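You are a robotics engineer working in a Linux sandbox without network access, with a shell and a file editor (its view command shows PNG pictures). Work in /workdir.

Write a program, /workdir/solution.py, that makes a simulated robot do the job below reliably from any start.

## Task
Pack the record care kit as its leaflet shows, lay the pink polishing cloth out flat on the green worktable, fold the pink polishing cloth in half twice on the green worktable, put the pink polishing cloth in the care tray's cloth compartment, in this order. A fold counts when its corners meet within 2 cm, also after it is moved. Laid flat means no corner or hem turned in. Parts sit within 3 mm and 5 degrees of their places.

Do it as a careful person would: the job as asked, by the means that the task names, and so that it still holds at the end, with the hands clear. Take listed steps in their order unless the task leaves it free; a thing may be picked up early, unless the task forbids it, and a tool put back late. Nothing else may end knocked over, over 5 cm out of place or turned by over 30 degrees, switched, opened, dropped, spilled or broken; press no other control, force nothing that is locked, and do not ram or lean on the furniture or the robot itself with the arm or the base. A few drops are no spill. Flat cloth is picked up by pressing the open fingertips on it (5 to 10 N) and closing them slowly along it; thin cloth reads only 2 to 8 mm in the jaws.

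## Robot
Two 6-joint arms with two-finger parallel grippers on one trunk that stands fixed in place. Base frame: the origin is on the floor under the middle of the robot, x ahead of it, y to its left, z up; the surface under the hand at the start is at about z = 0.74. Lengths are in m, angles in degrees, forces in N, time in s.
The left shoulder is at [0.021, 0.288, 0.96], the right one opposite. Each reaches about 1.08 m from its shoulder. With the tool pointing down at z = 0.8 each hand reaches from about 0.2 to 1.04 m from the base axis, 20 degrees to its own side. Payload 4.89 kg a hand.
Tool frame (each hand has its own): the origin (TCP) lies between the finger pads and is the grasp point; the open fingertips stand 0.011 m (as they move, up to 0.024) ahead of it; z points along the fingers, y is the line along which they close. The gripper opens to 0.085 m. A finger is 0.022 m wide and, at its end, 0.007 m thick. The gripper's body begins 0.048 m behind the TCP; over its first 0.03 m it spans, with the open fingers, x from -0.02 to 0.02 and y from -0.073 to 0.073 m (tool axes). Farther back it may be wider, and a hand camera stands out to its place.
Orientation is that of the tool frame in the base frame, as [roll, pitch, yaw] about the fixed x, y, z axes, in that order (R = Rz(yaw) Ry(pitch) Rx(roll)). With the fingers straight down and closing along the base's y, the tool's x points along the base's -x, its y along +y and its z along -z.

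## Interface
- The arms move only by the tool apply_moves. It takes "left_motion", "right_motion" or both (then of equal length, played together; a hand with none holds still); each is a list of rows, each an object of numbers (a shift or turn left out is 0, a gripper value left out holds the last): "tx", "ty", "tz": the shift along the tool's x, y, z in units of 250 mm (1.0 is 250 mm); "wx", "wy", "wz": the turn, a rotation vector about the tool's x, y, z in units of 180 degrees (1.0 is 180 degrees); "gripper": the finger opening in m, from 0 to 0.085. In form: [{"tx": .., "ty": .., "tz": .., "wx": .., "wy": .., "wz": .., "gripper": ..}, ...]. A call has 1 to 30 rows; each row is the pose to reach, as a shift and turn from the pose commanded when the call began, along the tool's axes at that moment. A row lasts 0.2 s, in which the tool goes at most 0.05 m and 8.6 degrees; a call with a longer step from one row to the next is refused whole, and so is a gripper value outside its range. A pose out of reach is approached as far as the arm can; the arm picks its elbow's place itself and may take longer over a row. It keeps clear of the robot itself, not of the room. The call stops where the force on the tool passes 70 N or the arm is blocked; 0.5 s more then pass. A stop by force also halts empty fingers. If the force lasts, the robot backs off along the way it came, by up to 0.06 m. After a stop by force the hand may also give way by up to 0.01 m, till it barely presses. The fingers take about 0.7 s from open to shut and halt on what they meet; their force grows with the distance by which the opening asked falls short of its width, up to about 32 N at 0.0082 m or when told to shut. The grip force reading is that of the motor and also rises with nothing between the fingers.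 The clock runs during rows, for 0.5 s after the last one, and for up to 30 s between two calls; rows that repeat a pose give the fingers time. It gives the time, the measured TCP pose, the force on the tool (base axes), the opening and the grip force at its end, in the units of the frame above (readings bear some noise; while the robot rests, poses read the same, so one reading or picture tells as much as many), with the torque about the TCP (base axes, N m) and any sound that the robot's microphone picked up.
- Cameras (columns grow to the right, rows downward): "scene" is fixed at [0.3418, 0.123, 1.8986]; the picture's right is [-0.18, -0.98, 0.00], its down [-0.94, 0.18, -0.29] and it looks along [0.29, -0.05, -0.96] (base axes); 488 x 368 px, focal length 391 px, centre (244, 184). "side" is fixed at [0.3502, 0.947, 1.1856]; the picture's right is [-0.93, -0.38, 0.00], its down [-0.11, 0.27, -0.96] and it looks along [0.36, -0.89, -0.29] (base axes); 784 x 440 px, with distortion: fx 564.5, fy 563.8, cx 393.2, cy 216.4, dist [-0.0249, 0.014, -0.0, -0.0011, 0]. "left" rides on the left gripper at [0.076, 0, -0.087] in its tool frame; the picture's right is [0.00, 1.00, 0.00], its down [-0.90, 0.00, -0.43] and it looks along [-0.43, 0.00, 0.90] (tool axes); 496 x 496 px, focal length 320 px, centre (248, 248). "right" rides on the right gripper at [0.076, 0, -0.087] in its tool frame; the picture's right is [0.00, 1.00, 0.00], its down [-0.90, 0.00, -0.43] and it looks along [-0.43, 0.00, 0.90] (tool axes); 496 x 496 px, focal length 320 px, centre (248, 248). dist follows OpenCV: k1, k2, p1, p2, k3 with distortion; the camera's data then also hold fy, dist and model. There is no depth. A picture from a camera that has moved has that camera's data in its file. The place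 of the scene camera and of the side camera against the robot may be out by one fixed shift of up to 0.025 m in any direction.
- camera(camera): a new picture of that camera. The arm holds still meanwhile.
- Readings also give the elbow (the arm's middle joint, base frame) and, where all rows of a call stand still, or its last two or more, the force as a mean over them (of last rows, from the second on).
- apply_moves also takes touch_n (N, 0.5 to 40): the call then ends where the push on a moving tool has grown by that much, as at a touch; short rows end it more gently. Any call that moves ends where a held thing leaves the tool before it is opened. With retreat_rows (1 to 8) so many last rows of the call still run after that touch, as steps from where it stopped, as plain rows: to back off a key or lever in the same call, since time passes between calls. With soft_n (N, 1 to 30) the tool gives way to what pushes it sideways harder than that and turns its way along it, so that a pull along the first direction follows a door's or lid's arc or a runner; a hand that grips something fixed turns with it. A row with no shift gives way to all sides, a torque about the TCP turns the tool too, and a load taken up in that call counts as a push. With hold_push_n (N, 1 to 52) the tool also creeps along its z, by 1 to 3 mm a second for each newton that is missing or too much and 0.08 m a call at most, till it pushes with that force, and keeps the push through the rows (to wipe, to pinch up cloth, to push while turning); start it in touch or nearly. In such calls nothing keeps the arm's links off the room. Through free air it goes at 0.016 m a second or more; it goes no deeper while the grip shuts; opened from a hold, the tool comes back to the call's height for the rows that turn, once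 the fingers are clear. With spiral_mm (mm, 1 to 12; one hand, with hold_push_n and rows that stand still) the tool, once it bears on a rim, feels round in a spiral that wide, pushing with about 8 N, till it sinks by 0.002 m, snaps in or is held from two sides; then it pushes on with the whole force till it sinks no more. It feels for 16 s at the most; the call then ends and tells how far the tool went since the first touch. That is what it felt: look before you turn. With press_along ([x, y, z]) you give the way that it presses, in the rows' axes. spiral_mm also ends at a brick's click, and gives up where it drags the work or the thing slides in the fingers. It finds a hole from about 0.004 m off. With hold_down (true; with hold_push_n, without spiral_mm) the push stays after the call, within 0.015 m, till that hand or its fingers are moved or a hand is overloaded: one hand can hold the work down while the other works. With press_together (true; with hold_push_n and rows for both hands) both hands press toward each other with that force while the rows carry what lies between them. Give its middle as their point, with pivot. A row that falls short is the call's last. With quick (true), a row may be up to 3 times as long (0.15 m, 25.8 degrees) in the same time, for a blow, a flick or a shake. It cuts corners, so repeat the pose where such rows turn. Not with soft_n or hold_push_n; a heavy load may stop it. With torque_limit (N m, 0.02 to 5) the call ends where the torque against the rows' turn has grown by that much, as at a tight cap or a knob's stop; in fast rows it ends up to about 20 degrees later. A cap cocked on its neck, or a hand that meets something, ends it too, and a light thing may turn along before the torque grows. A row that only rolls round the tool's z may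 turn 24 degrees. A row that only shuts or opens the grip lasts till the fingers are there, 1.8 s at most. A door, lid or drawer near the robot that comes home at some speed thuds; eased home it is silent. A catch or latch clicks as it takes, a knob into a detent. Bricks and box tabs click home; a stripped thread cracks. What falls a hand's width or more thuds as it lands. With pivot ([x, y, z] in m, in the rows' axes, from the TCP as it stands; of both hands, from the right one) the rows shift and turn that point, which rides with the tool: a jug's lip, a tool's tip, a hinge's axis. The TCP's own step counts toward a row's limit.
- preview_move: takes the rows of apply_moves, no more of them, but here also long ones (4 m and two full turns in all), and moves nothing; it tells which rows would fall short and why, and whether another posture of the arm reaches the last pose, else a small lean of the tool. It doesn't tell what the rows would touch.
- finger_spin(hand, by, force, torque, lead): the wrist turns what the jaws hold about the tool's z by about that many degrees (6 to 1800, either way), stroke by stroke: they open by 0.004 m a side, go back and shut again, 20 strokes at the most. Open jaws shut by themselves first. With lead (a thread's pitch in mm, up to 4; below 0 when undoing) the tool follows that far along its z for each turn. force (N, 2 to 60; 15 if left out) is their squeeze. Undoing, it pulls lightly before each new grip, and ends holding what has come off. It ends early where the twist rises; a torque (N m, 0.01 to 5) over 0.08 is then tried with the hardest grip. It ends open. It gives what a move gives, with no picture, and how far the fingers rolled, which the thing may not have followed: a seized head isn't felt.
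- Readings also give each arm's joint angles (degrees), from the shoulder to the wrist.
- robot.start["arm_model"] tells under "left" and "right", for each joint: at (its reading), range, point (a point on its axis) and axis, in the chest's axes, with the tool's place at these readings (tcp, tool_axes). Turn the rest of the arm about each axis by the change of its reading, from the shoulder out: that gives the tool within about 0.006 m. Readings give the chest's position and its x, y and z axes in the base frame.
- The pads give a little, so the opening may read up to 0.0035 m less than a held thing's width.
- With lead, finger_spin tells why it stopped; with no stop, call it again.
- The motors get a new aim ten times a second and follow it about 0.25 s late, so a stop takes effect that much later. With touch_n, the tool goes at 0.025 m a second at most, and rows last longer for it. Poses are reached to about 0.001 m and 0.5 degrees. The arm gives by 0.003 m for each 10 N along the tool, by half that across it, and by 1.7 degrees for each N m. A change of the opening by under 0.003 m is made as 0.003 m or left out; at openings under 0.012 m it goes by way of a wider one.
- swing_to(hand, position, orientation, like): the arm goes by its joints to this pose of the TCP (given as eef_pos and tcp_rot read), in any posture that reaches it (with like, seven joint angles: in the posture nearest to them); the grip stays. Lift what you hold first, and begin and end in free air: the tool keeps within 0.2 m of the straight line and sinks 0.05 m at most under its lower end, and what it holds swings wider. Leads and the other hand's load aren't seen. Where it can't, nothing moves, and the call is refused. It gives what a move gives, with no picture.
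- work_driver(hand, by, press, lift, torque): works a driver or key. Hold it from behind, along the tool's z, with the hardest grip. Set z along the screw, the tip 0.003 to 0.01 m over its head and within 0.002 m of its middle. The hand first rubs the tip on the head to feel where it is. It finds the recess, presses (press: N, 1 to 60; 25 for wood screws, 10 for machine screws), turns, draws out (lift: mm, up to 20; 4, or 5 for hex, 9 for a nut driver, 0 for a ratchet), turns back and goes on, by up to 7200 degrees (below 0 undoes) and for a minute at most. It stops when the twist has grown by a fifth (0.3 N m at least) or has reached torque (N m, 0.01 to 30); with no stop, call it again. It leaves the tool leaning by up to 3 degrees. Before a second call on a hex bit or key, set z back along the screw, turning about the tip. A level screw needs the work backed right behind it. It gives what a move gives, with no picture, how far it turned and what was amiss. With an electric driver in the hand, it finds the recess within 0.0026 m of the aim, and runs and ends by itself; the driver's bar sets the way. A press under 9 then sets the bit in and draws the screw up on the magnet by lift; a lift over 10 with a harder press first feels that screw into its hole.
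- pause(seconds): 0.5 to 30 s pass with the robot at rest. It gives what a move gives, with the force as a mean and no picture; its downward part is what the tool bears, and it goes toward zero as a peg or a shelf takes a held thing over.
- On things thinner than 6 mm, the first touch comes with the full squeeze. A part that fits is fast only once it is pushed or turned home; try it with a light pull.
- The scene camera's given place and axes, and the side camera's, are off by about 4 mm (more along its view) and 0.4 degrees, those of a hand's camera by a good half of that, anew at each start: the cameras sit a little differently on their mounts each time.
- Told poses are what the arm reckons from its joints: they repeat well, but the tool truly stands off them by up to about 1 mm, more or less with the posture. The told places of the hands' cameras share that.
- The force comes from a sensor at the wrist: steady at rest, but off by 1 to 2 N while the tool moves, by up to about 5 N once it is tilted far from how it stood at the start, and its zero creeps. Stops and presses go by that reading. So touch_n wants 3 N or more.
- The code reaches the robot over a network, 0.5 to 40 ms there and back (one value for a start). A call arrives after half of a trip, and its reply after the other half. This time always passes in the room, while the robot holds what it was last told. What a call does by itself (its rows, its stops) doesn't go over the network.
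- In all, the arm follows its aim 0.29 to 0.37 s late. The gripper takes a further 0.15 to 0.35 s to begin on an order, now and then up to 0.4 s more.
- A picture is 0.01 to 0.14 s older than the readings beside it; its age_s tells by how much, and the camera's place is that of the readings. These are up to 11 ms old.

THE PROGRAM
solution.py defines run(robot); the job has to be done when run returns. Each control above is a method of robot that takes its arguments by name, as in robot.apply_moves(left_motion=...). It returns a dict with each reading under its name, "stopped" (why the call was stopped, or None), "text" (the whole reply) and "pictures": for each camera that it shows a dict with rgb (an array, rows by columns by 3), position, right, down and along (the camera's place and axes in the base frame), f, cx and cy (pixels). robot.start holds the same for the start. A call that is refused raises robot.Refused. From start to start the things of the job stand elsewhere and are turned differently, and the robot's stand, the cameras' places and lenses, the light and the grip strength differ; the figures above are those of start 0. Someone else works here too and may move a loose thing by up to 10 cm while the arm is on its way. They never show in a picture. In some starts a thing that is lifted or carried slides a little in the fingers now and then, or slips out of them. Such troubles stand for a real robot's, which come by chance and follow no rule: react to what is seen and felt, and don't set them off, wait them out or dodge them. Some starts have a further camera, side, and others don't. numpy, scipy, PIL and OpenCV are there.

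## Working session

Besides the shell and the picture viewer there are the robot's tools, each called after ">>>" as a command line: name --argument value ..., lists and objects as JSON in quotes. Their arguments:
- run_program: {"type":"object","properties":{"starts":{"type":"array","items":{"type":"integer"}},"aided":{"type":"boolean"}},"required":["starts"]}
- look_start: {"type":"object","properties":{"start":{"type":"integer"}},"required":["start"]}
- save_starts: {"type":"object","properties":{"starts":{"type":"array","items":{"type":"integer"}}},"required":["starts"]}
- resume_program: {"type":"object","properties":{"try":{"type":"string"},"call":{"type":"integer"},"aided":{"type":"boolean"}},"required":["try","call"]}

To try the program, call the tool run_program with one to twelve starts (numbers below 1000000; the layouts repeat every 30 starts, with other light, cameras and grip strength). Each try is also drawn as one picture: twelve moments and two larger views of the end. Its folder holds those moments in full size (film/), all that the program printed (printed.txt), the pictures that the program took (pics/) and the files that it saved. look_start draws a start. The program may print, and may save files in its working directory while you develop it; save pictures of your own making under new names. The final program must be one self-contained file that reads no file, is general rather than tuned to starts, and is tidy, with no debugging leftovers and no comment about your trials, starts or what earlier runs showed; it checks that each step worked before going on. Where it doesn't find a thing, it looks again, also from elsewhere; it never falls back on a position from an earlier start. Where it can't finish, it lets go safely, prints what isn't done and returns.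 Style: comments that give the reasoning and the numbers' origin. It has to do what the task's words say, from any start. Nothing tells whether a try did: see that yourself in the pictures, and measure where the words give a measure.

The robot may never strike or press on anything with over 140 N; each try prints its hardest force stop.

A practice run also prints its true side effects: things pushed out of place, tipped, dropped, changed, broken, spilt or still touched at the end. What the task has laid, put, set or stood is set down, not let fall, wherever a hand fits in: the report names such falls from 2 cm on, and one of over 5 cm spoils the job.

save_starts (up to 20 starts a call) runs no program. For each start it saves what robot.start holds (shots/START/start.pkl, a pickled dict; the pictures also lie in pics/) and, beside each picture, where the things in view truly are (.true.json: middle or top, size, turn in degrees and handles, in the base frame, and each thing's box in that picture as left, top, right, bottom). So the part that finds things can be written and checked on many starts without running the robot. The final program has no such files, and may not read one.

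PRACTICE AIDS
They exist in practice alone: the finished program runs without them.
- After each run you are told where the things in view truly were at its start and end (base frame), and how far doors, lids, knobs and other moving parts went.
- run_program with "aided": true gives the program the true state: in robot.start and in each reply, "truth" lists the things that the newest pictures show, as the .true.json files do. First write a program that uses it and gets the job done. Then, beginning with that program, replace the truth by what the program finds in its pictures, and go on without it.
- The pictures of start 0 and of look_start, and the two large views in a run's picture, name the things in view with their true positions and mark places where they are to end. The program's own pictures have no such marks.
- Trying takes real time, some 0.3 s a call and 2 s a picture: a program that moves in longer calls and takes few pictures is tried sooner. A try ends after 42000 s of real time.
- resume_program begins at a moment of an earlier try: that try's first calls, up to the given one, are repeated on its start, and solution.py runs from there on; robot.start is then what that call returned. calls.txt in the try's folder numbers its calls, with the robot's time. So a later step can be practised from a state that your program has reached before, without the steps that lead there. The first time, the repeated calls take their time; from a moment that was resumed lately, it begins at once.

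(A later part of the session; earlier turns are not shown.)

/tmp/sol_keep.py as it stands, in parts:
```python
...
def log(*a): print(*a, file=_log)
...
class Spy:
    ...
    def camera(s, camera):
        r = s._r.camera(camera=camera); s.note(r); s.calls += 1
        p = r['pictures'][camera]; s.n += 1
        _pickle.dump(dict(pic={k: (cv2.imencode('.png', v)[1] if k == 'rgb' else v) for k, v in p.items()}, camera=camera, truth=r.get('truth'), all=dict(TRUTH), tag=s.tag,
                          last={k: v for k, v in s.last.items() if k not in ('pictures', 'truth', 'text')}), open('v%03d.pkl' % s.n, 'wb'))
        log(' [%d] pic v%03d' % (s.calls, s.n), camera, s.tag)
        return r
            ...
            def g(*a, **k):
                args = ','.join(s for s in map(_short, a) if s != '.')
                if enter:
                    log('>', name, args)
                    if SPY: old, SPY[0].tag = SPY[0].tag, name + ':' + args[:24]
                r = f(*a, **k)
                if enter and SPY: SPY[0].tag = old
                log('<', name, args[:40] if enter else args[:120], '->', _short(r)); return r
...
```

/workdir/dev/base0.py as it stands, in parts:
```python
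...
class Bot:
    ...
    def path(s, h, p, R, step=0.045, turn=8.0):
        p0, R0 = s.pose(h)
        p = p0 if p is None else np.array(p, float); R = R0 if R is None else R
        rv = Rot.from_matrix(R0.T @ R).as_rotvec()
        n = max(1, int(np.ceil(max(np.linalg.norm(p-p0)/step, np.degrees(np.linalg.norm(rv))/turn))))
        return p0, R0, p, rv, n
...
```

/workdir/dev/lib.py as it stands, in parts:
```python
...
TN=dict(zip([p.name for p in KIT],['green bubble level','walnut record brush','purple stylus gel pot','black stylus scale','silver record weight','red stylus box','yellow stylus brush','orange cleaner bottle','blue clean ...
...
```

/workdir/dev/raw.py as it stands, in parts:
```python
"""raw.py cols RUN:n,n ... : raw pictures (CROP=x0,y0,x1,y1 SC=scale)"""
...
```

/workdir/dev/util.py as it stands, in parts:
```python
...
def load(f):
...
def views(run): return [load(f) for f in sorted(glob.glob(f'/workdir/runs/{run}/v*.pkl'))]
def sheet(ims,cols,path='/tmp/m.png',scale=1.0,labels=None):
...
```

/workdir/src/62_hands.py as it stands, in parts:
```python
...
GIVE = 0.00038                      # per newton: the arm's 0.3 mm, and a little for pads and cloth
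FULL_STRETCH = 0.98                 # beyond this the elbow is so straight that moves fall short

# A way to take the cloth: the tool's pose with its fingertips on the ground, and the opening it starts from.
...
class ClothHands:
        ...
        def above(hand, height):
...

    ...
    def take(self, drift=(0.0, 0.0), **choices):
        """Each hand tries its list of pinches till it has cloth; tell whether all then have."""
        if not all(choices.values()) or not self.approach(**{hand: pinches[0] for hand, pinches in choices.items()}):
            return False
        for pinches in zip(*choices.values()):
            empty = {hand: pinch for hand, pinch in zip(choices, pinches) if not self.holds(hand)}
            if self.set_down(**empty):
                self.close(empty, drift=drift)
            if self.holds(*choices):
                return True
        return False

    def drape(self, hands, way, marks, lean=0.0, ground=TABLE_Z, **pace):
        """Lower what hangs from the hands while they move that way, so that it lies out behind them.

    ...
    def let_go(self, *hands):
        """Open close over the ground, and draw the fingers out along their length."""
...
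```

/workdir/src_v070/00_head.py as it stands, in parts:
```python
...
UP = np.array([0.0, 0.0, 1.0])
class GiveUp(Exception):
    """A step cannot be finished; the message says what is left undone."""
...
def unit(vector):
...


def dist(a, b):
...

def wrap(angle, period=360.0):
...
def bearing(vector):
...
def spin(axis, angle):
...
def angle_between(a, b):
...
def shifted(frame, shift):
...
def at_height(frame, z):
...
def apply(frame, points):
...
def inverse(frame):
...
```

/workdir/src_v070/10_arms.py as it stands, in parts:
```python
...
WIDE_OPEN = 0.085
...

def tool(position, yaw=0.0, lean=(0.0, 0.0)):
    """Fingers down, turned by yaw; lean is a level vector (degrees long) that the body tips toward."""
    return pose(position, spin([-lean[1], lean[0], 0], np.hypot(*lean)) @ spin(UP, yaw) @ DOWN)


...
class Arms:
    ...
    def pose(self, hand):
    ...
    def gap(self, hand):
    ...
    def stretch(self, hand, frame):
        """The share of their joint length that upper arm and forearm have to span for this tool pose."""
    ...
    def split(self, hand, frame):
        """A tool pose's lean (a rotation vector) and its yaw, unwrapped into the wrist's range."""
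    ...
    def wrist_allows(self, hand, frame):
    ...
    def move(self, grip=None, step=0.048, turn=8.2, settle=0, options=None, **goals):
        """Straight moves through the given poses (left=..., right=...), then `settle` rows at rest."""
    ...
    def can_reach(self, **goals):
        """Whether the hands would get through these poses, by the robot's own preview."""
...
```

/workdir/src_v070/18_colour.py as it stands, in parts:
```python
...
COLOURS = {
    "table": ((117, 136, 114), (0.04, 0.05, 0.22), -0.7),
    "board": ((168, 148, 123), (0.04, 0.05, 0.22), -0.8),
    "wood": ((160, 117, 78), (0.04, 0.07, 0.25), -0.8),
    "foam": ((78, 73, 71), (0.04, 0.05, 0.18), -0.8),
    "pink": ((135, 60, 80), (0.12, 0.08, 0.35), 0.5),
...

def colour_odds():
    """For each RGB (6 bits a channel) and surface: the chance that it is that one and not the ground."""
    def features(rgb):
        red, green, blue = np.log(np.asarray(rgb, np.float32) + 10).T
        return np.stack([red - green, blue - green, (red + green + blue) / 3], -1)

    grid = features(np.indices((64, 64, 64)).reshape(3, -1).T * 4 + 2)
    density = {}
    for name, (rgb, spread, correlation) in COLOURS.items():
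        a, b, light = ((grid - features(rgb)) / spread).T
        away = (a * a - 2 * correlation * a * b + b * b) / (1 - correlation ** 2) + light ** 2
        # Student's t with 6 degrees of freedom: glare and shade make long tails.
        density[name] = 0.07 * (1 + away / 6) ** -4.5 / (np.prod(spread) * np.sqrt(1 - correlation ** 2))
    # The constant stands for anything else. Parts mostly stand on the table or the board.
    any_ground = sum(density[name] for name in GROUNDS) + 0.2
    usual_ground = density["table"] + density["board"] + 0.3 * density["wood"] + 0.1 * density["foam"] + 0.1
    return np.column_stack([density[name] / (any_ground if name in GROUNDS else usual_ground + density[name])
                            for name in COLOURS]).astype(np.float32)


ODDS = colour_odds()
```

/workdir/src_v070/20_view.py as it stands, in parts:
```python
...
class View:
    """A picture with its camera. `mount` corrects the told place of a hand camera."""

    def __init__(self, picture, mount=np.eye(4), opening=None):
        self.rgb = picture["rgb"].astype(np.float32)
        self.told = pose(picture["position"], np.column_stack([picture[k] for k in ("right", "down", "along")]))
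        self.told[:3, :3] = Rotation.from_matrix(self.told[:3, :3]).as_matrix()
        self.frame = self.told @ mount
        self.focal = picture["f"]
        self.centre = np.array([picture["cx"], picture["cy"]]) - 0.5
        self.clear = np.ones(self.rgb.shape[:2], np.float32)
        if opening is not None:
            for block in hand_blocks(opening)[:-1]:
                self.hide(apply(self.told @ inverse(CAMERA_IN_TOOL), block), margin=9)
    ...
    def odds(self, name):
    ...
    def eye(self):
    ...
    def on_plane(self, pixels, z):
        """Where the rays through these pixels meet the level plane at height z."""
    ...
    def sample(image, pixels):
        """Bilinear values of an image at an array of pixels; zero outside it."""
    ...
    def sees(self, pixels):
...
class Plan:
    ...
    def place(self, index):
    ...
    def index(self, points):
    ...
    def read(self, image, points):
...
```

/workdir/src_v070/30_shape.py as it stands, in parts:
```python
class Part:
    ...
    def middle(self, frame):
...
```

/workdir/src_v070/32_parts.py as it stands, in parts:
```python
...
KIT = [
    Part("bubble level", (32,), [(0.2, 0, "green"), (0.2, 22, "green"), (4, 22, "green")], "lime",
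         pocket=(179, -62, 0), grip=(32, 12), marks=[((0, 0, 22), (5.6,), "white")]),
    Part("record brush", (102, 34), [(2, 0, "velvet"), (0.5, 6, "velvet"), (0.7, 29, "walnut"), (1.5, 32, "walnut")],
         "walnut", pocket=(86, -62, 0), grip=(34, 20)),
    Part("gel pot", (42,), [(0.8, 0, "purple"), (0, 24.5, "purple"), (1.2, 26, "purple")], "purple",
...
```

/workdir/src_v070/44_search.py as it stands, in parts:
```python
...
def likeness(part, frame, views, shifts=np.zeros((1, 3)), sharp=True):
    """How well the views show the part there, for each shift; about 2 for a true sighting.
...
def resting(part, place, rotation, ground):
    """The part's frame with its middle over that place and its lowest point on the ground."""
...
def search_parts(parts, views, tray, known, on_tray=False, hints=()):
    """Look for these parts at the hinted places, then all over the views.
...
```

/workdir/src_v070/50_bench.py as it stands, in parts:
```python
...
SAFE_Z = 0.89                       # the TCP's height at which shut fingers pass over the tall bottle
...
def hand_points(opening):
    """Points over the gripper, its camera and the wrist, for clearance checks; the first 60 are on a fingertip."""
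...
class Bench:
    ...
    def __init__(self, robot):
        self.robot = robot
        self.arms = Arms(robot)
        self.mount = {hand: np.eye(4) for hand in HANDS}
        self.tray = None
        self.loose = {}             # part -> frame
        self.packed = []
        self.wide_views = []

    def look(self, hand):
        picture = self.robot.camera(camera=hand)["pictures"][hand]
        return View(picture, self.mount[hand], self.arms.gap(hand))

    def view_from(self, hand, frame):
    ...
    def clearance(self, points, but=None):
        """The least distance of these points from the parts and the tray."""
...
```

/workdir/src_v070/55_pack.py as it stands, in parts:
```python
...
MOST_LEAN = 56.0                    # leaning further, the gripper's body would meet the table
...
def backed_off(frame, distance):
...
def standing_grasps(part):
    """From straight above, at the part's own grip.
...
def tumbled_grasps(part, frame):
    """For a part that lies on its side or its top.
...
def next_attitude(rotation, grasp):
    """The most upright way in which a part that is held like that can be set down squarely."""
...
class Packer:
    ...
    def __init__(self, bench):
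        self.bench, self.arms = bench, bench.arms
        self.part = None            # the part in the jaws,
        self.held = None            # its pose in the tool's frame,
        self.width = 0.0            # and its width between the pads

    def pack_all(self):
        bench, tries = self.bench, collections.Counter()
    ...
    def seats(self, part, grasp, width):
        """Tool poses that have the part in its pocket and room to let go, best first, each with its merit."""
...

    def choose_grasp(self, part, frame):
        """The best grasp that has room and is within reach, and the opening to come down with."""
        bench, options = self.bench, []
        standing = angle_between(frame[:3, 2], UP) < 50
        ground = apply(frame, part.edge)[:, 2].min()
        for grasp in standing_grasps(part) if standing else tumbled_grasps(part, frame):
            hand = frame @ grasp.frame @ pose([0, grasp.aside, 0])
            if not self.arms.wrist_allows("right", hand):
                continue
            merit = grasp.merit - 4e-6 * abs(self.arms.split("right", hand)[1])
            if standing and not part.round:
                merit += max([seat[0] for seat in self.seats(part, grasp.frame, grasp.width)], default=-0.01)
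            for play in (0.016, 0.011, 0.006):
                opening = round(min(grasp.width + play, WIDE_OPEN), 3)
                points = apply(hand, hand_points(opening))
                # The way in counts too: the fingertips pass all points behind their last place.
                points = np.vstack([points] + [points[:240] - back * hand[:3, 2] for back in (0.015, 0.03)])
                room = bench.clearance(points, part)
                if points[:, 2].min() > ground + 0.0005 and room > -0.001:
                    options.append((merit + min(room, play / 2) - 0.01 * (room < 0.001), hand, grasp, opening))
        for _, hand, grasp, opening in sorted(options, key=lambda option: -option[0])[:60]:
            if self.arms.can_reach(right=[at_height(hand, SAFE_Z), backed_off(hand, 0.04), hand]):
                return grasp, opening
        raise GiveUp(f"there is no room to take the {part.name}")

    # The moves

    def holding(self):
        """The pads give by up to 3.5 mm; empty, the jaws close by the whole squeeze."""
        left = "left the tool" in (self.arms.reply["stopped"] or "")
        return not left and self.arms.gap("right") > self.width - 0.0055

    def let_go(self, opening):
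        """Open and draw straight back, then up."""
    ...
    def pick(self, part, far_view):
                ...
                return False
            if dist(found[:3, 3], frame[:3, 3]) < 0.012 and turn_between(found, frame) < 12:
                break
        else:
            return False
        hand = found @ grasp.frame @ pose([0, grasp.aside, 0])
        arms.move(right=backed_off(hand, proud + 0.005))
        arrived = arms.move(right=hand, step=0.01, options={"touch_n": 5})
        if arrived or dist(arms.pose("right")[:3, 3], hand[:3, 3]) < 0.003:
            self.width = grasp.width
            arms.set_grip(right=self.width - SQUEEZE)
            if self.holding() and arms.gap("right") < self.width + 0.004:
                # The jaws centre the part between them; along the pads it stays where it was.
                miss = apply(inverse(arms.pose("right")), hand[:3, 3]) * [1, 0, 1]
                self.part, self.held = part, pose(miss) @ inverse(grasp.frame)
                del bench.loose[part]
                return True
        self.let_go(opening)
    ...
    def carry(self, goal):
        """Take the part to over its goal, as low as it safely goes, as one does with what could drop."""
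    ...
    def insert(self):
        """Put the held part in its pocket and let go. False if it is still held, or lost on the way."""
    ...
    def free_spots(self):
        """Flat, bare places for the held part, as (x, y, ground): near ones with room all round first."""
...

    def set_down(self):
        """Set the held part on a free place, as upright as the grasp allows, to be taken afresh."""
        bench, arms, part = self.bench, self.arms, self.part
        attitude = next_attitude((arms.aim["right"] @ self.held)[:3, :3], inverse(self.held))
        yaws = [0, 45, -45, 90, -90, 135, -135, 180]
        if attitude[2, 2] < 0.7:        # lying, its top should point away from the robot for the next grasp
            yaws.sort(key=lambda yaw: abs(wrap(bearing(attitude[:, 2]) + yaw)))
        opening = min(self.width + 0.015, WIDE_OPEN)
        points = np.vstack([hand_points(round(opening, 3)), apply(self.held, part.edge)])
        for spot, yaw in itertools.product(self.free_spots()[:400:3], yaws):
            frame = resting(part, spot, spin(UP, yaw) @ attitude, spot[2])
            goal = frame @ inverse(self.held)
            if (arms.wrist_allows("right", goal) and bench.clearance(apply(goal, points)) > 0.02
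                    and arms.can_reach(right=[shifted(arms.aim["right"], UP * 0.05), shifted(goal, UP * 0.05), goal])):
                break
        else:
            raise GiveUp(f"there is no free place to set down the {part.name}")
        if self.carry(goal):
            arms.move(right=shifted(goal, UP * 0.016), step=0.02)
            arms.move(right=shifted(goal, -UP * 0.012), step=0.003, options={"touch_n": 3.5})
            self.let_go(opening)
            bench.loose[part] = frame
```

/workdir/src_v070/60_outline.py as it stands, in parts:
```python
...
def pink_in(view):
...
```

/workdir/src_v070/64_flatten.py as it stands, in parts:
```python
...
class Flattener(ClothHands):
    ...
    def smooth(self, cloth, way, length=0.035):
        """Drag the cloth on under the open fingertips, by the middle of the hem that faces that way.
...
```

View /tmp/m.png

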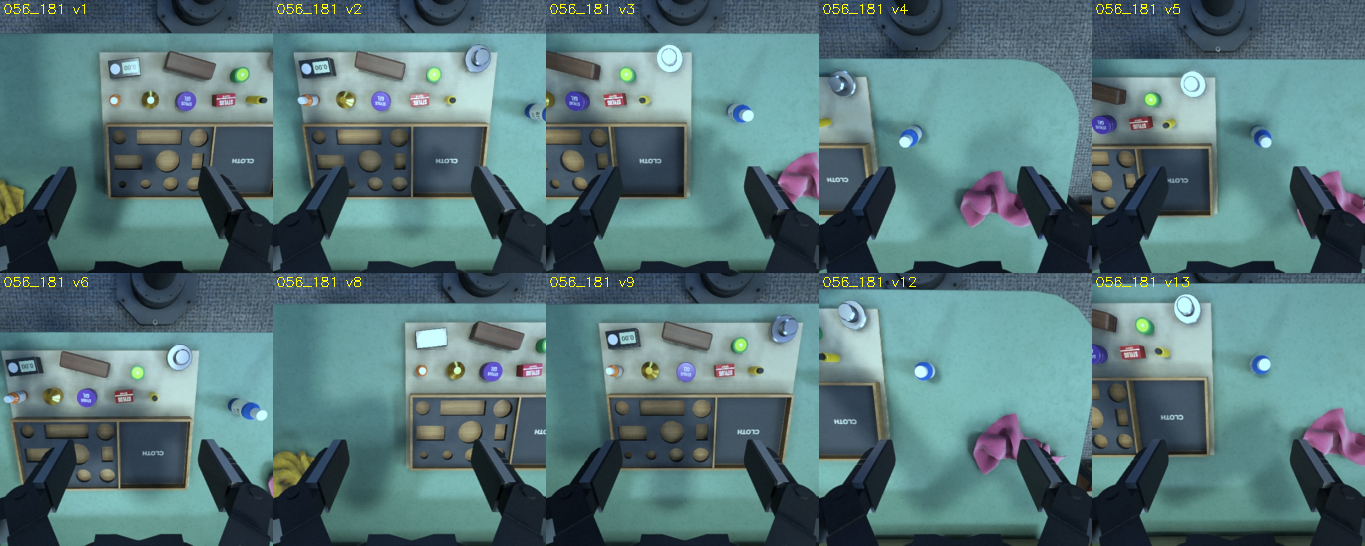

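```bash
cd /workdir/dev; cat > wb.py <<'EOF'
import sys,os; sys.path.insert(0,'/workdir/dev')
from lib import *
seen={}
for r in sorted(glob.glob('/workdir/runs/*_start*')):
    n=int(r.split('start')[1])
    if n in seen or not os.path.exists(r+'/v003.pkl'): continue
    try: D=[load(r+'/v00%d.pkl'%k) for k in (1,2,3)]
    except Exception: continue
    if any(d['camera']!='right' or 'green worktable' not in d.get('all',{}) or d['pic']['position'][2]<1.1 for d in D): continue
    tx,ty=D[0]['all']['green worktable']['top'][:2]; L=[]
    for d in D:
        v=View(d['pic'],np.eye(4),0.085); px=np.dstack(np.meshgrid(np.arange(0,496,6),np.arange(0,496,6))).reshape(-1,2); P=v.on_plane(px,.74)
        m=v.sees(px)&(abs(P[:,0]-tx+.05)<.22)&(abs(P[:,1]-ty)>.26)&(abs(P[:,1]-ty)<.42)
        L.append(v.sample(v.smooth,px[m]))
    L=np.vstack(L)
    if len(L)<100: continue
    f=np.log(L+10); seen[n]=(r.split('/')[-1],np.median(f[:,0]-f[:,1]),np.median(f[:,2]-f[:,1]),np.median(f.mean(1)))
ref=np.log(np.array([117,136,114])+10.); ref=[ref[0]-ref[1],ref[2]-ref[1],ref.mean()]
A=np.array([v[1:] for v in seen.values()])-ref; print(len(A),A.mean(0),A.std(0))
for k in np.argsort(A[:,1]-A[:,0]): 
    print(list(seen.values())[k][0],A[k].round(2),end='; ')
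pickle.dump([v[0] for v in seen.values()],open('/tmp/wb_runs.pkl','wb'))
EOF
python wb.py
```

```text
135 [0.005 0.026 0.009] [0.041 0.036 0.097]
055_start433 [ 0.16 -0.07  0.12]; 014_start0 [ 0.06 -0.07 -0.  ]; 059_start95 [ 0.09 -0.04  0.13]; 054_start114 [ 0.06 -0.05 -0.07]; 057_start613 [ 0.07 -0.03 -0.05]; 049_start38 [ 0.07 -0.02  0.1 ]; 014_start8 [ 0.05 -0.03  0.1 ]; 014_start12 [ 0.05 -0.03  0.03]; 060_start124 [ 0.06 -0.02  0.08]; 058_start301 [ 0.05 -0.02  0.1 ]; 060_start94 [ 0.05 -0.02  0.  ]; 060_start451 [0.08 0.01 0.06]; 057_start187 [0.08 0.01 0.16]; 054_start253 [ 0.05 -0.02  0.34]; 058_start247 [ 0.04 -0.03 -0.07]; 056_start151 [ 0.04 -0.02 -0.07]; 054_start193 [ 0.04 -0.02 -0.04]; 058_start307 [ 0.05 -0.   -0.08]; 058_start733 [ 0.03 -0.02  0.  ]; 054_start92 [ 0.04 -0.01 -0.03]; 054_start133 [ 0.03 -0.02 -0.02]; 053_start65 [ 0.05  0.01 -0.07]; 053_start73 [ 0.05  0.01 -0.03]; 055_start403 [0.06 0.02 0.06]; 036_start5 [ 0.02 -0.01 -0.04]; 058_start271 [ 0.03  0.   -0.07]; 049_start30 [ 0.01 -0.02 -0.01]; 059_start51 [ 0.02 -0.02 -0.16]; 049_start34 [-0.02 -0.05 -0.07]; 053_start63 [ 0.03  0.   -0.01]; 055_start171 [ 0.04  0.01 -0.12]; 049_start42 [0.03 0.   0.05]; 054_start106 [ 0.02 -0.01 -0.08]; 056_start523 [0.03 0.   0.03]; 056_start553 [ 0.03 -0.   -0.07]; 034_start6 [0.04 0.01 0.02]; 014_start13 [ 0.02 -0.01  0.12]; 040_start17 [0.04 0.02 0.04]; 034_start19 [ 0.02  0.   -0.09]; 056_start157 [ 0.02  0.   -0.11]; 046_start18 [ 0.02  0.01 -0.05]; 049_start36 [ 0.01 -0.01  0.03]; 055_start343 [ 0.01  0.   -0.03]; 049_start47 [0.02 0.   0.1 ]; 056_start127 [0.02 0.01 0.02]; 034_start3 [0.01 0.01 0.04]; 060_start351 [0.02 0.02 0.01]; 040_start11 [0.03 0.02 0.13]; 060_start96 [ 0.01  0.01 -0.1 ]; 055_start373 [ 0.01  0.01 -0.02]; 059_start853 [0.03 0.03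 0.09]; 060_start126 [0.01 0.02 0.01]; 055_start144 [0.02 0.02 0.2 ]; 058_start763 [ 0.02  0.02 -0.05]; 060_start883 [0.02 0.02 0.14]; 058_start277 [0.02 0.03 0.15]; 053_start84 [-0.01  0.   -0.12]; 055_start313 [0.01 0.02 0.04]; 060_start421 [0.01 0.02 0.02]; 059_start80 [-0.    0.01 -0.05]; 034_start7 [ 0.02  0.03 -0.03]; 056_start493 [0.01 0.03 0.05]; 059_start337 [-0.    0.01 -0.12]; 016_start16 [0.01 0.02 0.18]; 059_start98 [ 0.    0.02 -0.04]; 059_start136 [ 0.    0.02 -0.1 ]; 058_start823 [ 0.01  0.03 -0.03]; 054_start223 [0.01 0.03 0.04]; 049_start32 [ 0.01  0.03 -0.2 ]; 060_start913 [ 0.    0.03 -0.03]; 059_start66 [0.01 0.03 0.08]; 049_start50 [ 0.01  0.03 -0.09]; 016_start28 [ 0.    0.03 -0.09]; 034_start10 [-0.    0.02  0.18]; 057_start643 [-0.01  0.02 -0.05]; 057_start212 [0.03 0.06 0.05]; 035_start26 [0.01 0.04 0.26]; 034_start2 [-0.01  0.03 -0.15]; 058_start361 [ 0.    0.04 -0.02]; 059_start272 [-0.01  0.03 -0.08]; 060_start140 [0.03 0.06 0.04]; 057_start211 [-0.01  0.03  0.01]; 058_start331 [-0.01  0.03 -0.09]; 057_start291 [0.01 0.05 0.11]; 034_start14 [-0.01  0.03  0.02]; 058_start242 [-0.02  0.02 -0.13]; 049_start43 [-0.    0.04  0.05]; 046_start24 [0.01 0.05 0.06]; 046_start27 [-0.02  0.02  0.02]; 057_start217 [ 0.    0.05 -0.06]; 056_start583 [-0.01  0.03  0.02]; 057_start703 [-0.01  0.04 -0.1 ]; 059_start93 [0.   0.05 0.22]; 057_start673 [-0.    0.04  0.08]; 053_start81 [ 0.01  0.05 -0.07]; 054_start91 [-0.02  0.03 -0.12]; 055_start141 [-0.01  0.04 -0.01]; 056_start152 [-0.01  0.04 -0.05]; 016_start23 [-0.03  0.02 -0.1 ]; 054_start103 [0.01 0.07 0.05]; 055_start283 [-0.02  0.04  0.06]; 037_start4 [-0.01  0.05  0.11]; 056_start261 [-0.02  0.05  0.03]; 053_start67 [-0.02  0.05 -0.05]; 037_start9 [-0.03  0.04 -0.04]; 053_start68 [-0.01  0.06  0.06]; 049_start40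 [-0.02  0.05  0.04]; 040_start20 [-0.    0.07  0.17]; 057_start241 [-0.01  0.06  0.06]; 053_start60 [-0.02  0.06  0.08]; 054_start163 [-0.01  0.07  0.07]; 053_start76 [-0.03  0.06  0.06]; 059_start391 [-0.03  0.05  0.17]; 058_start793 [-0.03  0.06  0.04]; 055_start463 [-0.04  0.04  0.  ]; 054_start97 [-0.03  0.06 -0.09]; 055_start121 [-0.03  0.06  0.16]; 049_start46 [-0.01  0.08  0.01]; 055_start201 [-0.04  0.05  0.05]; 053_start61 [-0.04  0.06  0.  ]; 053_start62 [-0.04  0.06 -0.15]; 049_start53 [-0.04  0.06  0.14]; 056_start122 [-0.02  0.08 -0.01]; 054_start111 [-0.04  0.07 -0.09]; 053_start87 [-0.03  0.08 -0.04]; 016_start1 [-0.03  0.08  0.05]; 060_start110 [-0.04  0.07  0.04]; 016_start21 [-0.03  0.1  -0.22]; 046_start15 [-0.04  0.09  0.24]; 059_start64 [-0.07  0.07 -0.16]; 060_start123 [-0.07  0.07 -0.01]; 057_start321 [-0.07  0.08  0.08]; 056_start231 [-0.06  0.09 -0.17]; 057_start182 [-0.08  0.09 -0.02]; 056_start181 [-0.24  0.17  0.07]; 
```

```bash
cd /workdir; python - <<'EOF'
p='src/18_colour.py'; s=open(p).read()
s=s.replace('''def colour_odds():
    """For each RGB (6 bits a channel) and surface: the chance that it is that one and not the ground."""
    def features(rgb):
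        red, green, blue = np.log(np.asarray(rgb, np.float32) + 10).T
        return np.stack([red - green, blue - green, (red + green + blue) / 3], -1)

''','''def features(rgb):
    """log(R/G), log(B/G) and log brightness; the 10 keeps the grain of dark pixels from counting."""
    red, green, blue = np.log(np.asarray(rgb, np.float32) + 10).T
    return np.stack([red - green, blue - green, (red + green + blue) / 3], -1)


def white_balance(pixels):
    """Gains for red, green and blue that undo a strong colour cast, from the pixels of a wide view of the table.

    In any light the table is the least red of the large surfaces. The colours' spreads cover a cast of 5 %.
    """
    hues = features(pixels)[:, :2]
    table = hues[abs(hues[:, 0] - np.percentile(hues[:, 0], 8)) < 0.08]
    cast = np.median(table, 0) - features(COLOURS["table"][0])[:2]
    return np.exp(np.insert(np.clip(cast, -0.05, 0.05) - cast, 1, 0))


def colour_odds():
    """For each RGB (6 bits a channel) and surface: the chance that it is that one and not the ground."""
''')
open(p,'w').write(s)
p='src/20_view.py'; s=open(p).read()
s=s.replace('''`mount` corrects the told place of a hand camera."""

    def __init__(self, picture, mount=np.eye(4), opening=None):
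        self.rgb = picture["rgb"].astype(np.float32)
''','''`mount` corrects the told place of a hand camera, and `gains` its colours."""

    def __init__(self, picture, mount=np.eye(4), opening=None, gains=1.0):
        self.rgb = np.clip((picture["rgb"] + 10.0) * gains - 10, 0, 255).astype(np.float32)
''')
open(p,'w').write(s)
p='src/50_bench.py'; s=open(p).read()
s=s.replace('''        return View(picture, self.mount[hand], self.arms.gap(hand))
''','''        if hand not in self.gains:      # each camera's first view is a wide one
            view = View(picture, opening=self.arms.gap(hand))
            self.gains[hand] = white_balance(view.smooth[view.clear > 0])
        return View(picture, self.mount[hand], self.arms.gap(hand), self.gains[hand])
''')
s=s.replace('''        self.tray = None
        self.loose''','''        self.gains = {}
        self.tray = None
        self.loose''')
open(p,'w').write(s)
EOF
cat > /tmp/w2.py <<'EOF'
import sys,os; sys.path.insert(0,'/workdir/dev')
from lib import *
out=[]
for r in pickle.load(open('/tmp/wb_runs.pkl','rb')):
    d=load(f'/workdir/runs/{r}/v001.pkl'); v=View(d['pic'],opening=.085); g=np.log(white_balance(v.smooth[v.clear>0]))
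    gl=None
    try:
        for l in open(f'/workdir/runs/{r}/log.txt'):
            if ' pic v' in l and ' left' in l:
                d=load(f'/workdir/runs/{r}/{l.split()[2]}.pkl'); v=View(d['pic'],opening=.085); gl=np.log(white_balance(v.smooth[v.clear>0])).round(2); break
    except Exception as e: pass
    if abs(g).max()>0.025 or gl is not None and abs(gl).max()>0.025: print(r,g.round(2),gl)
mount,tray=pickle.load(open('/workdir/runs/056_start181/mount.pkl','rb'))
D=views('056_start181'); v=View(D[0]['pic'],opening=.085); g=white_balance(v.smooth[v.clear>0])
V=[View(d['pic'],mount['right'],d['last']['right_finger_gap'],g) for d in D[:13]]
found=search_parts(KIT,V[:3],tray,{})
for p in KIT: print(p.name, p in found and (dist(p.middle(found[p]),D[0]['all'][TN[p.name]]['centre']).round(4), likeness(p,found[p],V[:3])[0].round(2)))
ims=[v.rgb for v in (V[1],V[2],V[3],V[11])]; ims+=[np.dstack([v.odds('silver'),v.odds('table'),pink_in(v)])*255 for v in (V[1],V[2],V[3],V[11])]
sheet(ims,4,scale=.6)
EOF
python /tmp/w2.py
```

```text
016_start1 [ 0.01  0.   -0.03] None
016_start21 [ 0.    0.   -0.05] None
040_start20 [ 0.    0.   -0.03] [0. 0. 0.]
046_start15 [ 0.02  0.   -0.04] [ 0.  0. -0.]
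049_start30 [0. 0. 0.] [-0.    0.    0.03]
049_start46 [ 0.    0.   -0.02] [ 0.    0.   -0.03]
053_start60 [ 0.    0.   -0.01] [ 0.    0.   -0.03]
053_start87 [ 0.    0.   -0.03] [ 0.  0. -0.]
055_start433 [-0.09  0.    0.01] [-0.02  0.    0.  ]
056_start122 [ 0.    0.   -0.03] [ 0.    0.   -0.01]
056_start181 [ 0.21  0.   -0.13] None
056_start231 [ 0.02  0.   -0.04] [ 0.    0.   -0.01]
057_start182 [ 0.04  0.   -0.03] [ 0.02  0.   -0.02]
057_start321 [ 0.02  0.   -0.03] [ 0.    0.   -0.02]
057_start613 [0. 0. 0.] [-0.04  0.    0.06]
058_start277 [0. 0. 0.] [-0.06  0.    0.02]
059_start64 [ 0.03  0.   -0.01] [0. 0. 0.]
059_start95 [-0.03  0.    0.  ] [0. 0. 0.]
060_start123 [ 0.03  0.   -0.01] [0. 0. 0.]
060_start140 [ 0.    0.   -0.01] [ 0.    0.   -0.03]
060_start421 [0. 0. 0.] [-0.03  0.    0.  ]
060_start451 [-0.02  0.    0.  ] [ 0.    0.   -0.03]
060_start94 [0. 0. 0.] [-0.02  0.    0.05]
bubble level (np.float64(0.0004), np.float64(2.18))
record brush (np.float64(0.0008), np.float64(2.09))
gel pot (np.float64(0.0005), np.float64(2.33))
stylus scale (np.float64(0.0006), np.float64(1.93))
record weight (np.float64(0.0007), np.float64(1.75))
stylus box (np.float64(0.0005), np.float64(1.7))
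stylus brush (np.float64(0.0006), np.float64(1.73))
orange bottle (np.float64(0.0006), np.float64(1.99))
blue bottle (np.float64(0.0008), np.float64(1.99))
spindle adapter (np.float64(0.0004), np.float64(2.05))
```

View /tmp/m.png

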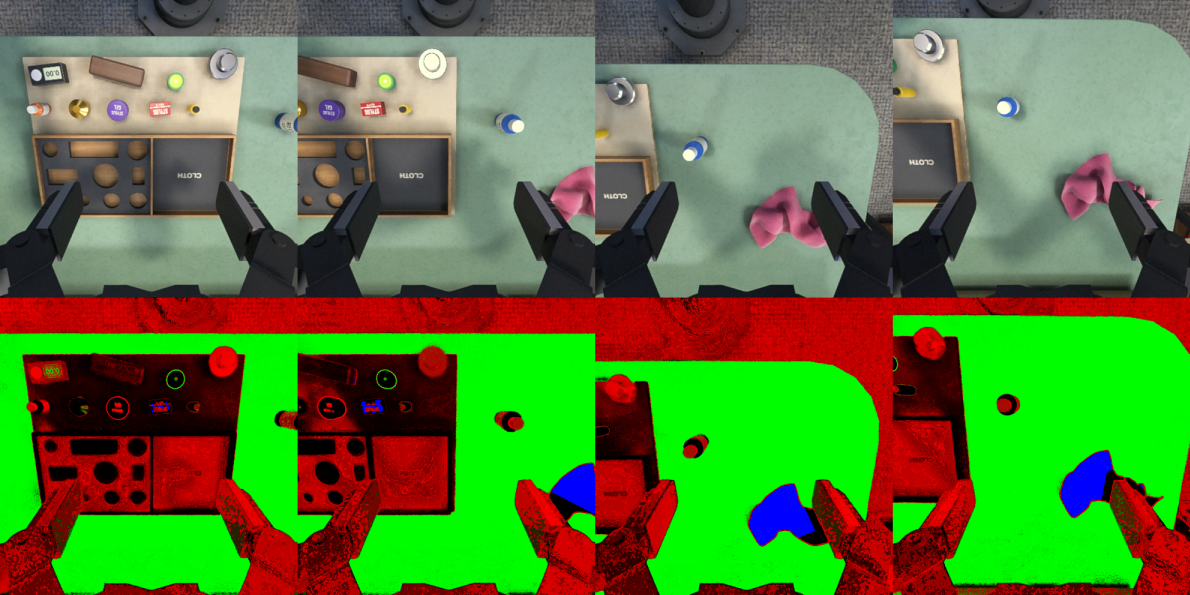

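```bash
cd /workdir; grep -v preview runs/070_start883/log.txt | cut -c1-330 | sed -n 36,76p | sed 's/stopped in row/SR/; s/the force on the tool changed by as much as was asked; the commanded pose now lies on the row.s line, as far along as the tool go//' | cut -c1-200; cd dev;  SC=0.6 python raw.py 4 070_883:12,16,17,18,19,20,21,22
```

```text
 [38] apply 1  real 2/103 t 54.9  ('r', [0.664, -0.2616, 0.8585], [179.7, -0.1, -166.8], [0.1, 0.1, -0.1], 0.0425)
 [39] apply 4  real 2/104 t 56.4  ('r', [0.664, -0.2615, 0.9186], [179.7, -0.1, -166.8], [0.5, -0.2, -0.5], 0.0425)
 [40] apply 4 {'quick': True} real 2/106 t 57.9  ('r', [0.5915, -0.3913, 1.0587], [179.8, -11.9, -180.0], [0.1, -0.3, 0.1], 0.0425)
 [41] pic v013 right 
 [42] apply 4 {'quick': True} real 2/109 t 59.4  ('r', [0.5913, -0.2204, 1.0591], [-179.9, -12.0, -179.9], [0.3, -1.4, 0.5], 0.0425)
 [43] pic v014 right 
 [44] apply 4 {'quick': True} real 2/111 t 61.0  ('r', [0.5916, -0.0511, 1.0588], [-179.9, -12.0, -179.9], [0.2, -1.2, 0.4], 0.0425)
 [45] pic v015 right 
 [46] apply 5 {'quick': True} real 5/120 t 65.8  ('r', [0.7856, -0.1929, 0.9286], [180.0, -12.1, -179.9], [0.1, -0.3, 0.5], 0.0425)
 [47] pic v016 right 
 [49] apply 8 {'quick': True} real 2/125 t 68.9  ('r', [0.7131, -0.2073, 0.8448], [179.8, -45.0, 115.5], [0.5, -1.2, 1.7], 0.0425)
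 [50] pic v017 right 
 [51] apply 1  real 1/127 t 70.2  ('r', [0.7096, -0.2011, 0.8395], [-179.9, -44.5, 115.0], [0.6, -1.1, 1.0], 0.0425)
 [52] apply 9 {'touch_n': 5} real 5/132 t 74.0 SR 9 (right hand): t ('r', [0.689, -0.1567, 0.7887], [-180.0, -44.6, 115.1], [-1.4, -0.2, 2.5], 0.0425) stopped in row 9 (right hand): the for
 [53] apply 1  real 2/135 t 74.9  ('r', [0.6892, -0.157, 0.789], [-179.9, -44.6, 115.1], [0.0, -0.8, 1.8], 0.0425)
 [54] apply 5  real 2/137 t 76.6  ('r', [0.7009, -0.1822, 0.8905], [-179.9, -44.6, 115.0], [0.3, -1.2, 0.5], 0.0425)
 [55] apply 6 {'quick': True} real 2/139 t 78.5  ('r', [0.7577, -0.1201, 0.9291], [180.0, -12.1, -179.9], [0.3, -0.3, 0.3], 0.0425)
 [56] pic v018 right 
 [58] apply 8 {'quick': True} real 3/144 t 81.5  ('r', [0.713, -0.2083, 0.8458], [179.8, -45.1, 115.3], [-0.4, -0.9, 1.6], 0.0425)
 [59] pic v019 right 
 [60] apply 1  real 1/147 t 82.8  ('r', [0.7101, -0.2009, 0.8402], [-179.9, -43.5, 115.1], [-0.1, -0.4, 1.1], 0.0425)
 [61] apply 9 {'touch_n': 5} real 6/153 t 86.7 SR 9 (right hand): t ('r', [0.6881, -0.1561, 0.7881], [179.9, -43.5, 115.3], [-0.9, 0.4, 2.0], 0.0425) stopped in row 9 (right hand): the forc
 [62] apply 1  real 2/155 t 87.6  ('r', [0.6882, -0.1565, 0.7882], [-180.0, -43.5, 115.3], [-1.3, 0.4, 2.2], 0.0425)
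 [63] apply 5  real 3/158 t 89.3  ('r', [0.7004, -0.1814, 0.8896], [-179.9, -43.4, 115.1], [0.5, -0.8, 1.0], 0.0425)
 [64] apply 6 {'quick': True} real 2/160 t 91.2  ('r', [0.6932, -0.1605, 0.929], [-179.8, -12.0, -179.8], [0.1, -0.6, 0.5], 0.0425)
 [65] pic v020 right 
 [67] apply 8 {'quick': True} real 3/166 t 94.2  ('r', [0.7138, -0.2074, 0.8443], [-179.9, -45.1, 115.5], [0.0, -0.9, 2.1], 0.0425)
 [68] pic v021 right 
 [69] apply 1  real 1/168 t 95.5  ('r', [0.7097, -0.2001, 0.8407], [179.7, -43.1, 115.4], [-0.2, -0.3, 1.2], 0.0425)
 [70] apply 8 {'touch_n': 5} real 5/173 t 99.3 SR 8 (right hand): t ('r', [0.6889, -0.1561, 0.7892], [179.6, -43.1, 115.5], [-1.1, 0.1, 2.0], 0.0425) stopped in row 8 (right hand): the forc
 [71] apply 1  real 2/176 t 100.2  ('r', [0.6892, -0.1566, 0.7893], [179.6, -43.1, 115.4], [-0.6, -0.4, 2.5], 0.0425)
 [72] apply 5  real 2/178 t 101.9  ('r', [0.701, -0.1815, 0.8895], [179.7, -43.1, 115.3], [-0.3, -0.7, 1.2], 0.0425)
 [73] apply 6 {'quick': True} real 3/181 t 103.8  ('r', [0.4517, -0.3012, 1.021], [179.9, -0.1, -179.7], [1.1, -0.7, 0.1], 0.0425)
 [74] apply 8 {'quick': True} real 3/184 t 106.1  ('l', [0.5495, 0.1421, 1.0987], [179.9, -11.8, -89.9], [1.2, 1.4, 1.3], 0.085)
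 [75] pic v022 left 
 [76] apply 4 {'quick': True} real 2/187 t 107.7  ('l', [0.7009, 0.2926, 1.0986], [179.9, -11.9, -89.9], [0.5, -0.1, 0.8], 0.085)
 [77] pic v023 left 
 [78] apply 4 {'quick': True} real 2/189 t 109.2  ('l', [0.6605, 0.5022, 1.0987], [-179.8, -12.1, -90.0], [0.9, 0.9, 1.1], 0.085)
 [79] pic v024 left 
SPOT [0.58  0.145] 0.94 [0.67, -0.23, 0.74]
> lay_flat 
```

View /tmp/m.png

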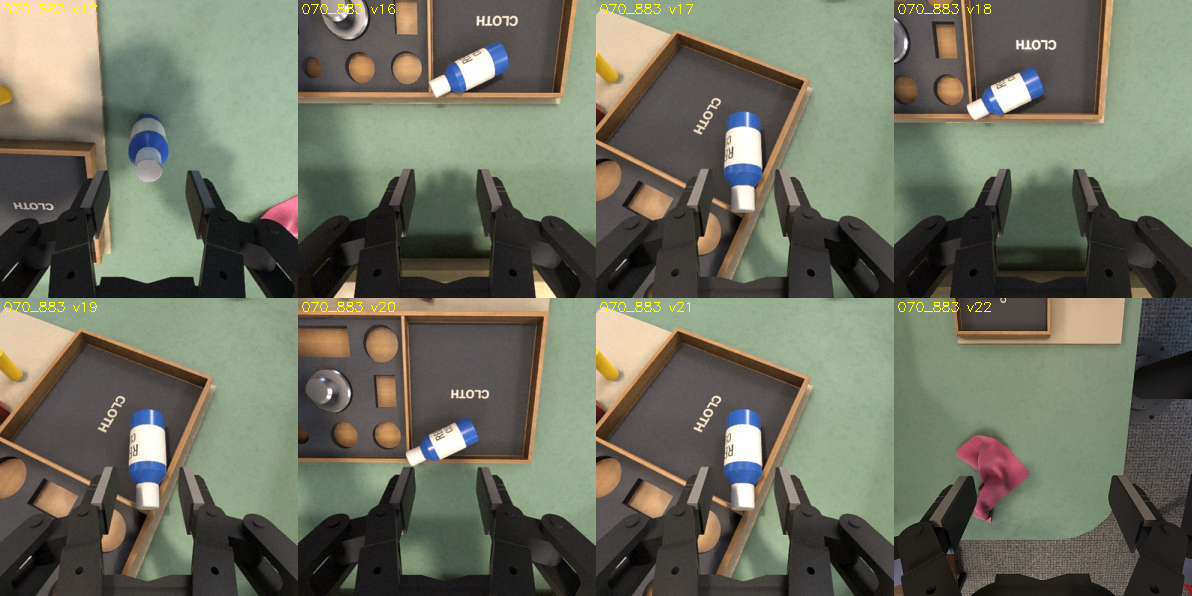

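```bash
cd /workdir; python - <<'EOF'
p='src/55_pack.py'; s=open(p).read()
s=s.replace('''        self.width = 0.0            # and its width between the pads
''','''        self.width = 0.0            # and its width between the pads
        self.missed = []            # tool poses in which a part could not be taken; others go before these
''')
old=s[s.index('    def choose_grasp('):s.index('    # The moves')]
new='''    def in_reach(self, hand):
        """Whether the arm gets to this tool pose from above."""
        return self.arms.wrist_allows("right", hand) and all(
            self.arms.stretch("right", frame) < FULL_STRETCH
            for frame in (hand, backed_off(hand, 0.05), at_height(backed_off(hand, 0.05), SAFE_Z)))

    def choose_grasp(self, part, frame):
        """The best grasp that has room and is within reach, and the opening to come down with."""
        bench, options = self.bench, []
        standing = angle_between(frame[:3, 2], UP) < 50
        ground = apply(frame, part.edge)[:, 2].min()
        for grasp in standing_grasps(part) if standing else tumbled_grasps(part, frame):
            hand = frame @ grasp.frame @ pose([0, grasp.aside, 0])
            if not self.in_reach(hand):
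                continue
            misses = sum(dist(hand[:3, 3], other[:3, 3]) < 0.008 and abs(hand[:3, 1] @ other[:3, 1]) > 0.95
                         and hand[:3, 2] @ other[:3, 2] > 0.97 for other in self.missed)
            merit = grasp.merit - 4e-6 * abs(self.arms.split("right", hand)[1]) - 0.008 * misses
            if standing and not part.round:
                merit += max([seat[0] for seat in self.seats(part, grasp.frame, grasp.width)], default=-0.01)
            openings = []
            for play in (0.016, 0.011, 0.006):
                opening = round(min(grasp.width + play, WIDE_OPEN), 3)
                points = apply(hand, hand_points(opening))
                # The way in counts too: the fingertips pass all points behind their last place.
                points = np.vstack([points] + [points[:240] - back * hand[:3, 2] for back in (0.015, 0.03)])
                room = bench.clearance(points, part)
                if points[:, 2].min() > ground + 0.0005 and room > -0.001:
                    openings.append((merit + min(room, play / 2) - 0.01 * (room < 0.001), opening))
            if openings:
                options.append((*max(openings), hand, grasp))
        for _, opening, hand, grasp in sorted(options, key=lambda option: -option[0]):
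            if self.arms.can_reach(right=[at_height(hand, SAFE_Z), backed_off(hand, 0.04), hand]):
                return grasp, opening
        raise GiveUp(f"there is no room to take the {part.name}")

'''
s=s.replace(old,new)
s=s.replace('''        if arrived or dist(arms.pose("right")[:3, 3], hand[:3, 3]) < 0.003:
''','''        # A tumbled part's height is less sure, and it is only to be set down anew, so a shorter grasp does.
        if arrived or dist(arms.pose("right")[:3, 3], hand[:3, 3]) < (0.003 if found[2, 2] > 0.9 else 0.008):
''')
s=s.replace('''                return True
        self.let_go(opening)
        return False
''','''                return True
        self.missed.append(hand)
        self.let_go(opening)
        return False
''')
old=s[s.index('    def set_down(self):'):]
new='''    def can_be_stood_up(self, part, frame):
        """Whether a hand that leans toward the top of this lying part has reach and room."""
        top = unit(frame[:2, 2])
        hand = tool(part.middle(frame) + 0.005 * UP, bearing(top), MOST_LEAN * top)
        return self.in_reach(hand) and self.bench.clearance(apply(hand, hand_points(0.05))) > 0.005

    def set_down(self):
        """Set the held part on a free place, as upright as the grasp allows, to be taken afresh."""
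        bench, arms, part = self.bench, self.arms, self.part
        attitude = next_attitude((arms.aim["right"] @ self.held)[:3, :3], inverse(self.held))
        lying, yaws = abs(attitude[2, 2]) < 0.7, [0, 45, -45, 90, -90, 135, -135, 180]
        if lying:       # a hand that leans toward the robot would meet its trunk, so the top should point away
            yaws.sort(key=lambda yaw: abs(wrap(bearing(attitude[:, 2]) + yaw)))
        opening = min(self.width + 0.015, WIDE_OPEN)
        points = np.vstack([hand_points(round(opening, 3)), apply(self.held, part.edge)])
        for picky, spot, yaw in itertools.product((lying, False), self.free_spots()[:600:3], yaws):
            frame = resting(part, spot, spin(UP, yaw) @ attitude, spot[2])
            goal = frame @ inverse(self.held)
            if (self.in_reach(goal) and (not picky or self.can_be_stood_up(part, frame))
                    and bench.clearance(apply(goal, points)) > 0.02
                    and arms.can_reach(right=[shifted(arms.aim["right"], UP * 0.05), shifted(goal, UP * 0.05), goal])):
                break
        else:
            raise GiveUp(f"there is no free place to set down the {part.name}")
        if self.carry(goal):
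            arms.move(right=shifted(goal, UP * 0.016), step=0.02)
            arms.move(right=shifted(goal, -UP * 0.012), step=0.003, options={"touch_n": 3.5})
            self.let_go(opening)
            bench.loose[part] = frame


'''
s=s.replace(old,new); open(p,'w').write(s)
p='src/62_hands.py'; s=open(p).read()
l='FULL_STRETCH = 0.98                 # beyond this the elbow is so straight that moves fall short\n'
s=s.replace(l,''); open(p,'w').write(s)
p='src/10_arms.py'; s=open(p).read()
s=s.replace('degrees\n\n\ndef tool(','degrees\n'+l+'\n\ndef tool('); open(p,'w').write(s)
EOF
grep -n FULL_STRETCH src/*.py | head -3; cat dev/mock.py | head -70; cat dev/mock3.py | head -40; cat dev/f4.py dev/p2.py | head -60
```

```text
src/10_arms.py:10:FULL_STRETCH = 0.98                 # beyond this the elbow is so straight that moves fall short
src/55_pack.py:170:            self.arms.stretch("right", frame) < FULL_STRETCH
src/62_hands.py:81:            if self.arms.stretch(hand, frame) < FULL_STRETCH:
"""Kinematic stand-in for dry runs: python dev/mock.py [start]"""
import sys,os,pickle,runpy,numpy as np
from scipy.spatial.transform import Rotation as Rot
sys.path.insert(0,'/workdir'); os.chdir('/workdir')
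from t1 import truth
class Refused(Exception): pass
class Robot:
    Refused=Refused
    def __init__(s,n):
        s.start=pickle.load(open(f'/workdir/shots/{n}/start.pkl','rb')); s.truth=list(truth(n).values()); s.start['truth']=s.truth
        s.p={h:np.array(s.start[h+'_eef_pos']) for h in('left','right')}
        s.R={h:Rot.from_euler('xyz',s.start[h+'_tcp_rot'],degrees=True).as_matrix() for h in s.p}; s.g={h:.085 for h in s.p}; s.t=0
    def reply(s):
        r=dict(stopped=None,text='',time=round(s.t,1))
        for h in s.p:
            r[h+'_eef_pos']=s.p[h].round(4).tolist(); r[h+'_tcp_rot']=Rot.from_matrix(s.R[h]).as_euler('xyz',degrees=True).round(1).tolist()
            r[h+'_ft_force']=[0,0,0.]; r[h+'_torque']=[0,0,0.]; r[h+'_finger_gap']=max(s.g[h],0.0016); r[h+'_grip_force']=0
        return r
    def apply_moves(s,left_motion=None,right_motion=None,quick=False,**kw):
        if left_motion and right_motion: assert len(left_motion)==len(right_motion)
        for h,rows in(('left',left_motion),('right',right_motion)):
            if not rows: continue
            assert len(rows)<=30
            p0,R0=np.zeros(3),Rot.identity()
            for r in rows:
                p=np.array([r.get(k,0) for k in('tx','ty','tz')])*.25; R=Rot.from_rotvec(np.array([r.get(k,0) for k in('wx','wy','wz')])*np.pi)
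                m=3 if quick else 1
                assert np.linalg.norm(p-p0)<=.05*m+1e-9,('step',np.linalg.norm(p-p0)); assert np.degrees((R0.inv()*R).magnitude())<=8.6*m,('turn',np.degrees((R0.inv()*R).magnitude()))
                p0,R0=p,R; s.g[h]=r.get('gripper',s.g[h]); assert 0<=s.g[h]<=.085
            s.p[h]=s.p[h]+s.R[h]@p0; s.R[h]=s.R[h]@R0.as_matrix()
        s.t+=.5+.2*len(left_motion or right_motion)
        return s.reply()
    def preview_move(s,**kw): return dict(text='',stopped=None)
    def pause(s,seconds): s.t+=seconds; return s.reply()
    def camera(s,camera):
        p=dict(s.start['pictures'][camera])
        if camera in s.p:
            R=s.R[camera]; p.update(position=s.p[camera]+R@[.076,0,-.087],right=R[:,1],down=R@[-.903,0,-.43],along=R@[-.43,0,.903])
        return dict(pictures={camera:p},truth=s.truth,stopped=None,text='')
if __name__=='__main__':
    r=Robot(int(sys.argv[1]) if len(sys.argv)>1 else 0); os.makedirs('/tmp/mock',exist_ok=True); os.chdir('/tmp/mock')
    runpy.run_path('/workdir/solution.py')['run'](r); print('mock ok, sim time',round(r.t))
"""Dry run of resumed fold code: python dev/mock3.py [start]"""
import re
s=open('/workdir/dev/mock2.py').read()
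s=s[:s.index('so=F.swing_over')]
exec(s)
import numpy as np
R=lambda a:G['spin'](G['UP'],a)[:2,:2].T
shape[0]=np.array([.58,.2 if n==8 else .25])+sq*.128
after(F,'fold_once',lambda s,*a:s.place+(sq*[.128,.064])@R(15)); after(F,'fold_twice',lambda s,*a:s.place+sq*.064@R(15))
os.environ['NOPACK']='1'; G['run'](r); print(n,'sim time',round(r.t),'max stretch',max(ST))
def trial(self, cloth, lean, inset, force, opening, rows):
    out = cloth.axis(LEFT); heading = bearing(out); A = self.arms; hem = cloth.edge(out)
    left = self.pinches("left", heading - 180, [(hem - (inset + 0.011 * np.cos(np.radians(lean))) * out, opening)], lean * out)[0]
    self.approach(left=left); self.set_down(left=left)
    steps = [None] * 3 + [g * (g > 0.012) for g in np.linspace(opening, 0, rows + 1)[1:]]
    A.play({'left': [A.aim['left']] * len(steps)}, {'left': steps}, hold_push_n=force)
    self.lift(['left'], 0.022); log('  PINCH', lean, inset, force, opening, rows, '->', A.gap('left')); shot('up', ('left',))
    self.lift(['left'], -0.018); self.unpinch(['left'], opening + 0.004); self.lift(['left'], 0.03)
def body(r, f):
    for args in ((38, 0.0, 7, 0.046, 5), (0, -0.008, 20, 0.046, 5), (38, -0.003, 7, 0.056, 5), (0, -0.008, 7, 0.066, 2), (16, 0.0, 2.5, 0.046, 5)):
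        trial(f, f.see((0.33, 0.4)), *args)
    f.see((0.33, 0.4))
run = resumed(body)
def run(robot):
    r = Spy(robot); a = Arms(r); out = {}
    a.travel(left=PARKED['left'], right=tool([0.50, -0.30, 0.92]))
    def why(**g):
        tr = a.route(g, step=0.25, turn=60.0)
        t = robot.preview_move(**{h + '_motion': a.rows(h, k) for h, k in tr.items()})['text']
        return '.' if 'fall short' not in t else 'B' if 'body' in t else 'x'
    for yaw in (0, 90, -90):
        log('yaw', yaw)
        for x in np.arange(0.26, 0.45, 0.02):
            log('%.2f' % x, ''.join(why(right=[tool([x, y, 0.89], yaw), tool([x, y, 0.785], yaw)]) for y in np.arange(0.12, -0.60, -0.03)))
    for lean in ((10, 0), (-10, 0), (0, 10), (0, -10)):
        log(lean, ''.join(why(right=[tool([.365, y, 0.89], 90, lean), tool([.365, y, 0.785], 90, lean)]) for y in np.arange(0.12, -0.60, -0.03)))
    log('z', ''.join(why(right=[tool([.365, -.34, 0.95], 90), tool([.365, -.34, z], 90)]) for z in np.arange(0.94, 0.75, -0.01)))
    log(r.last['right_joint angles'])
```

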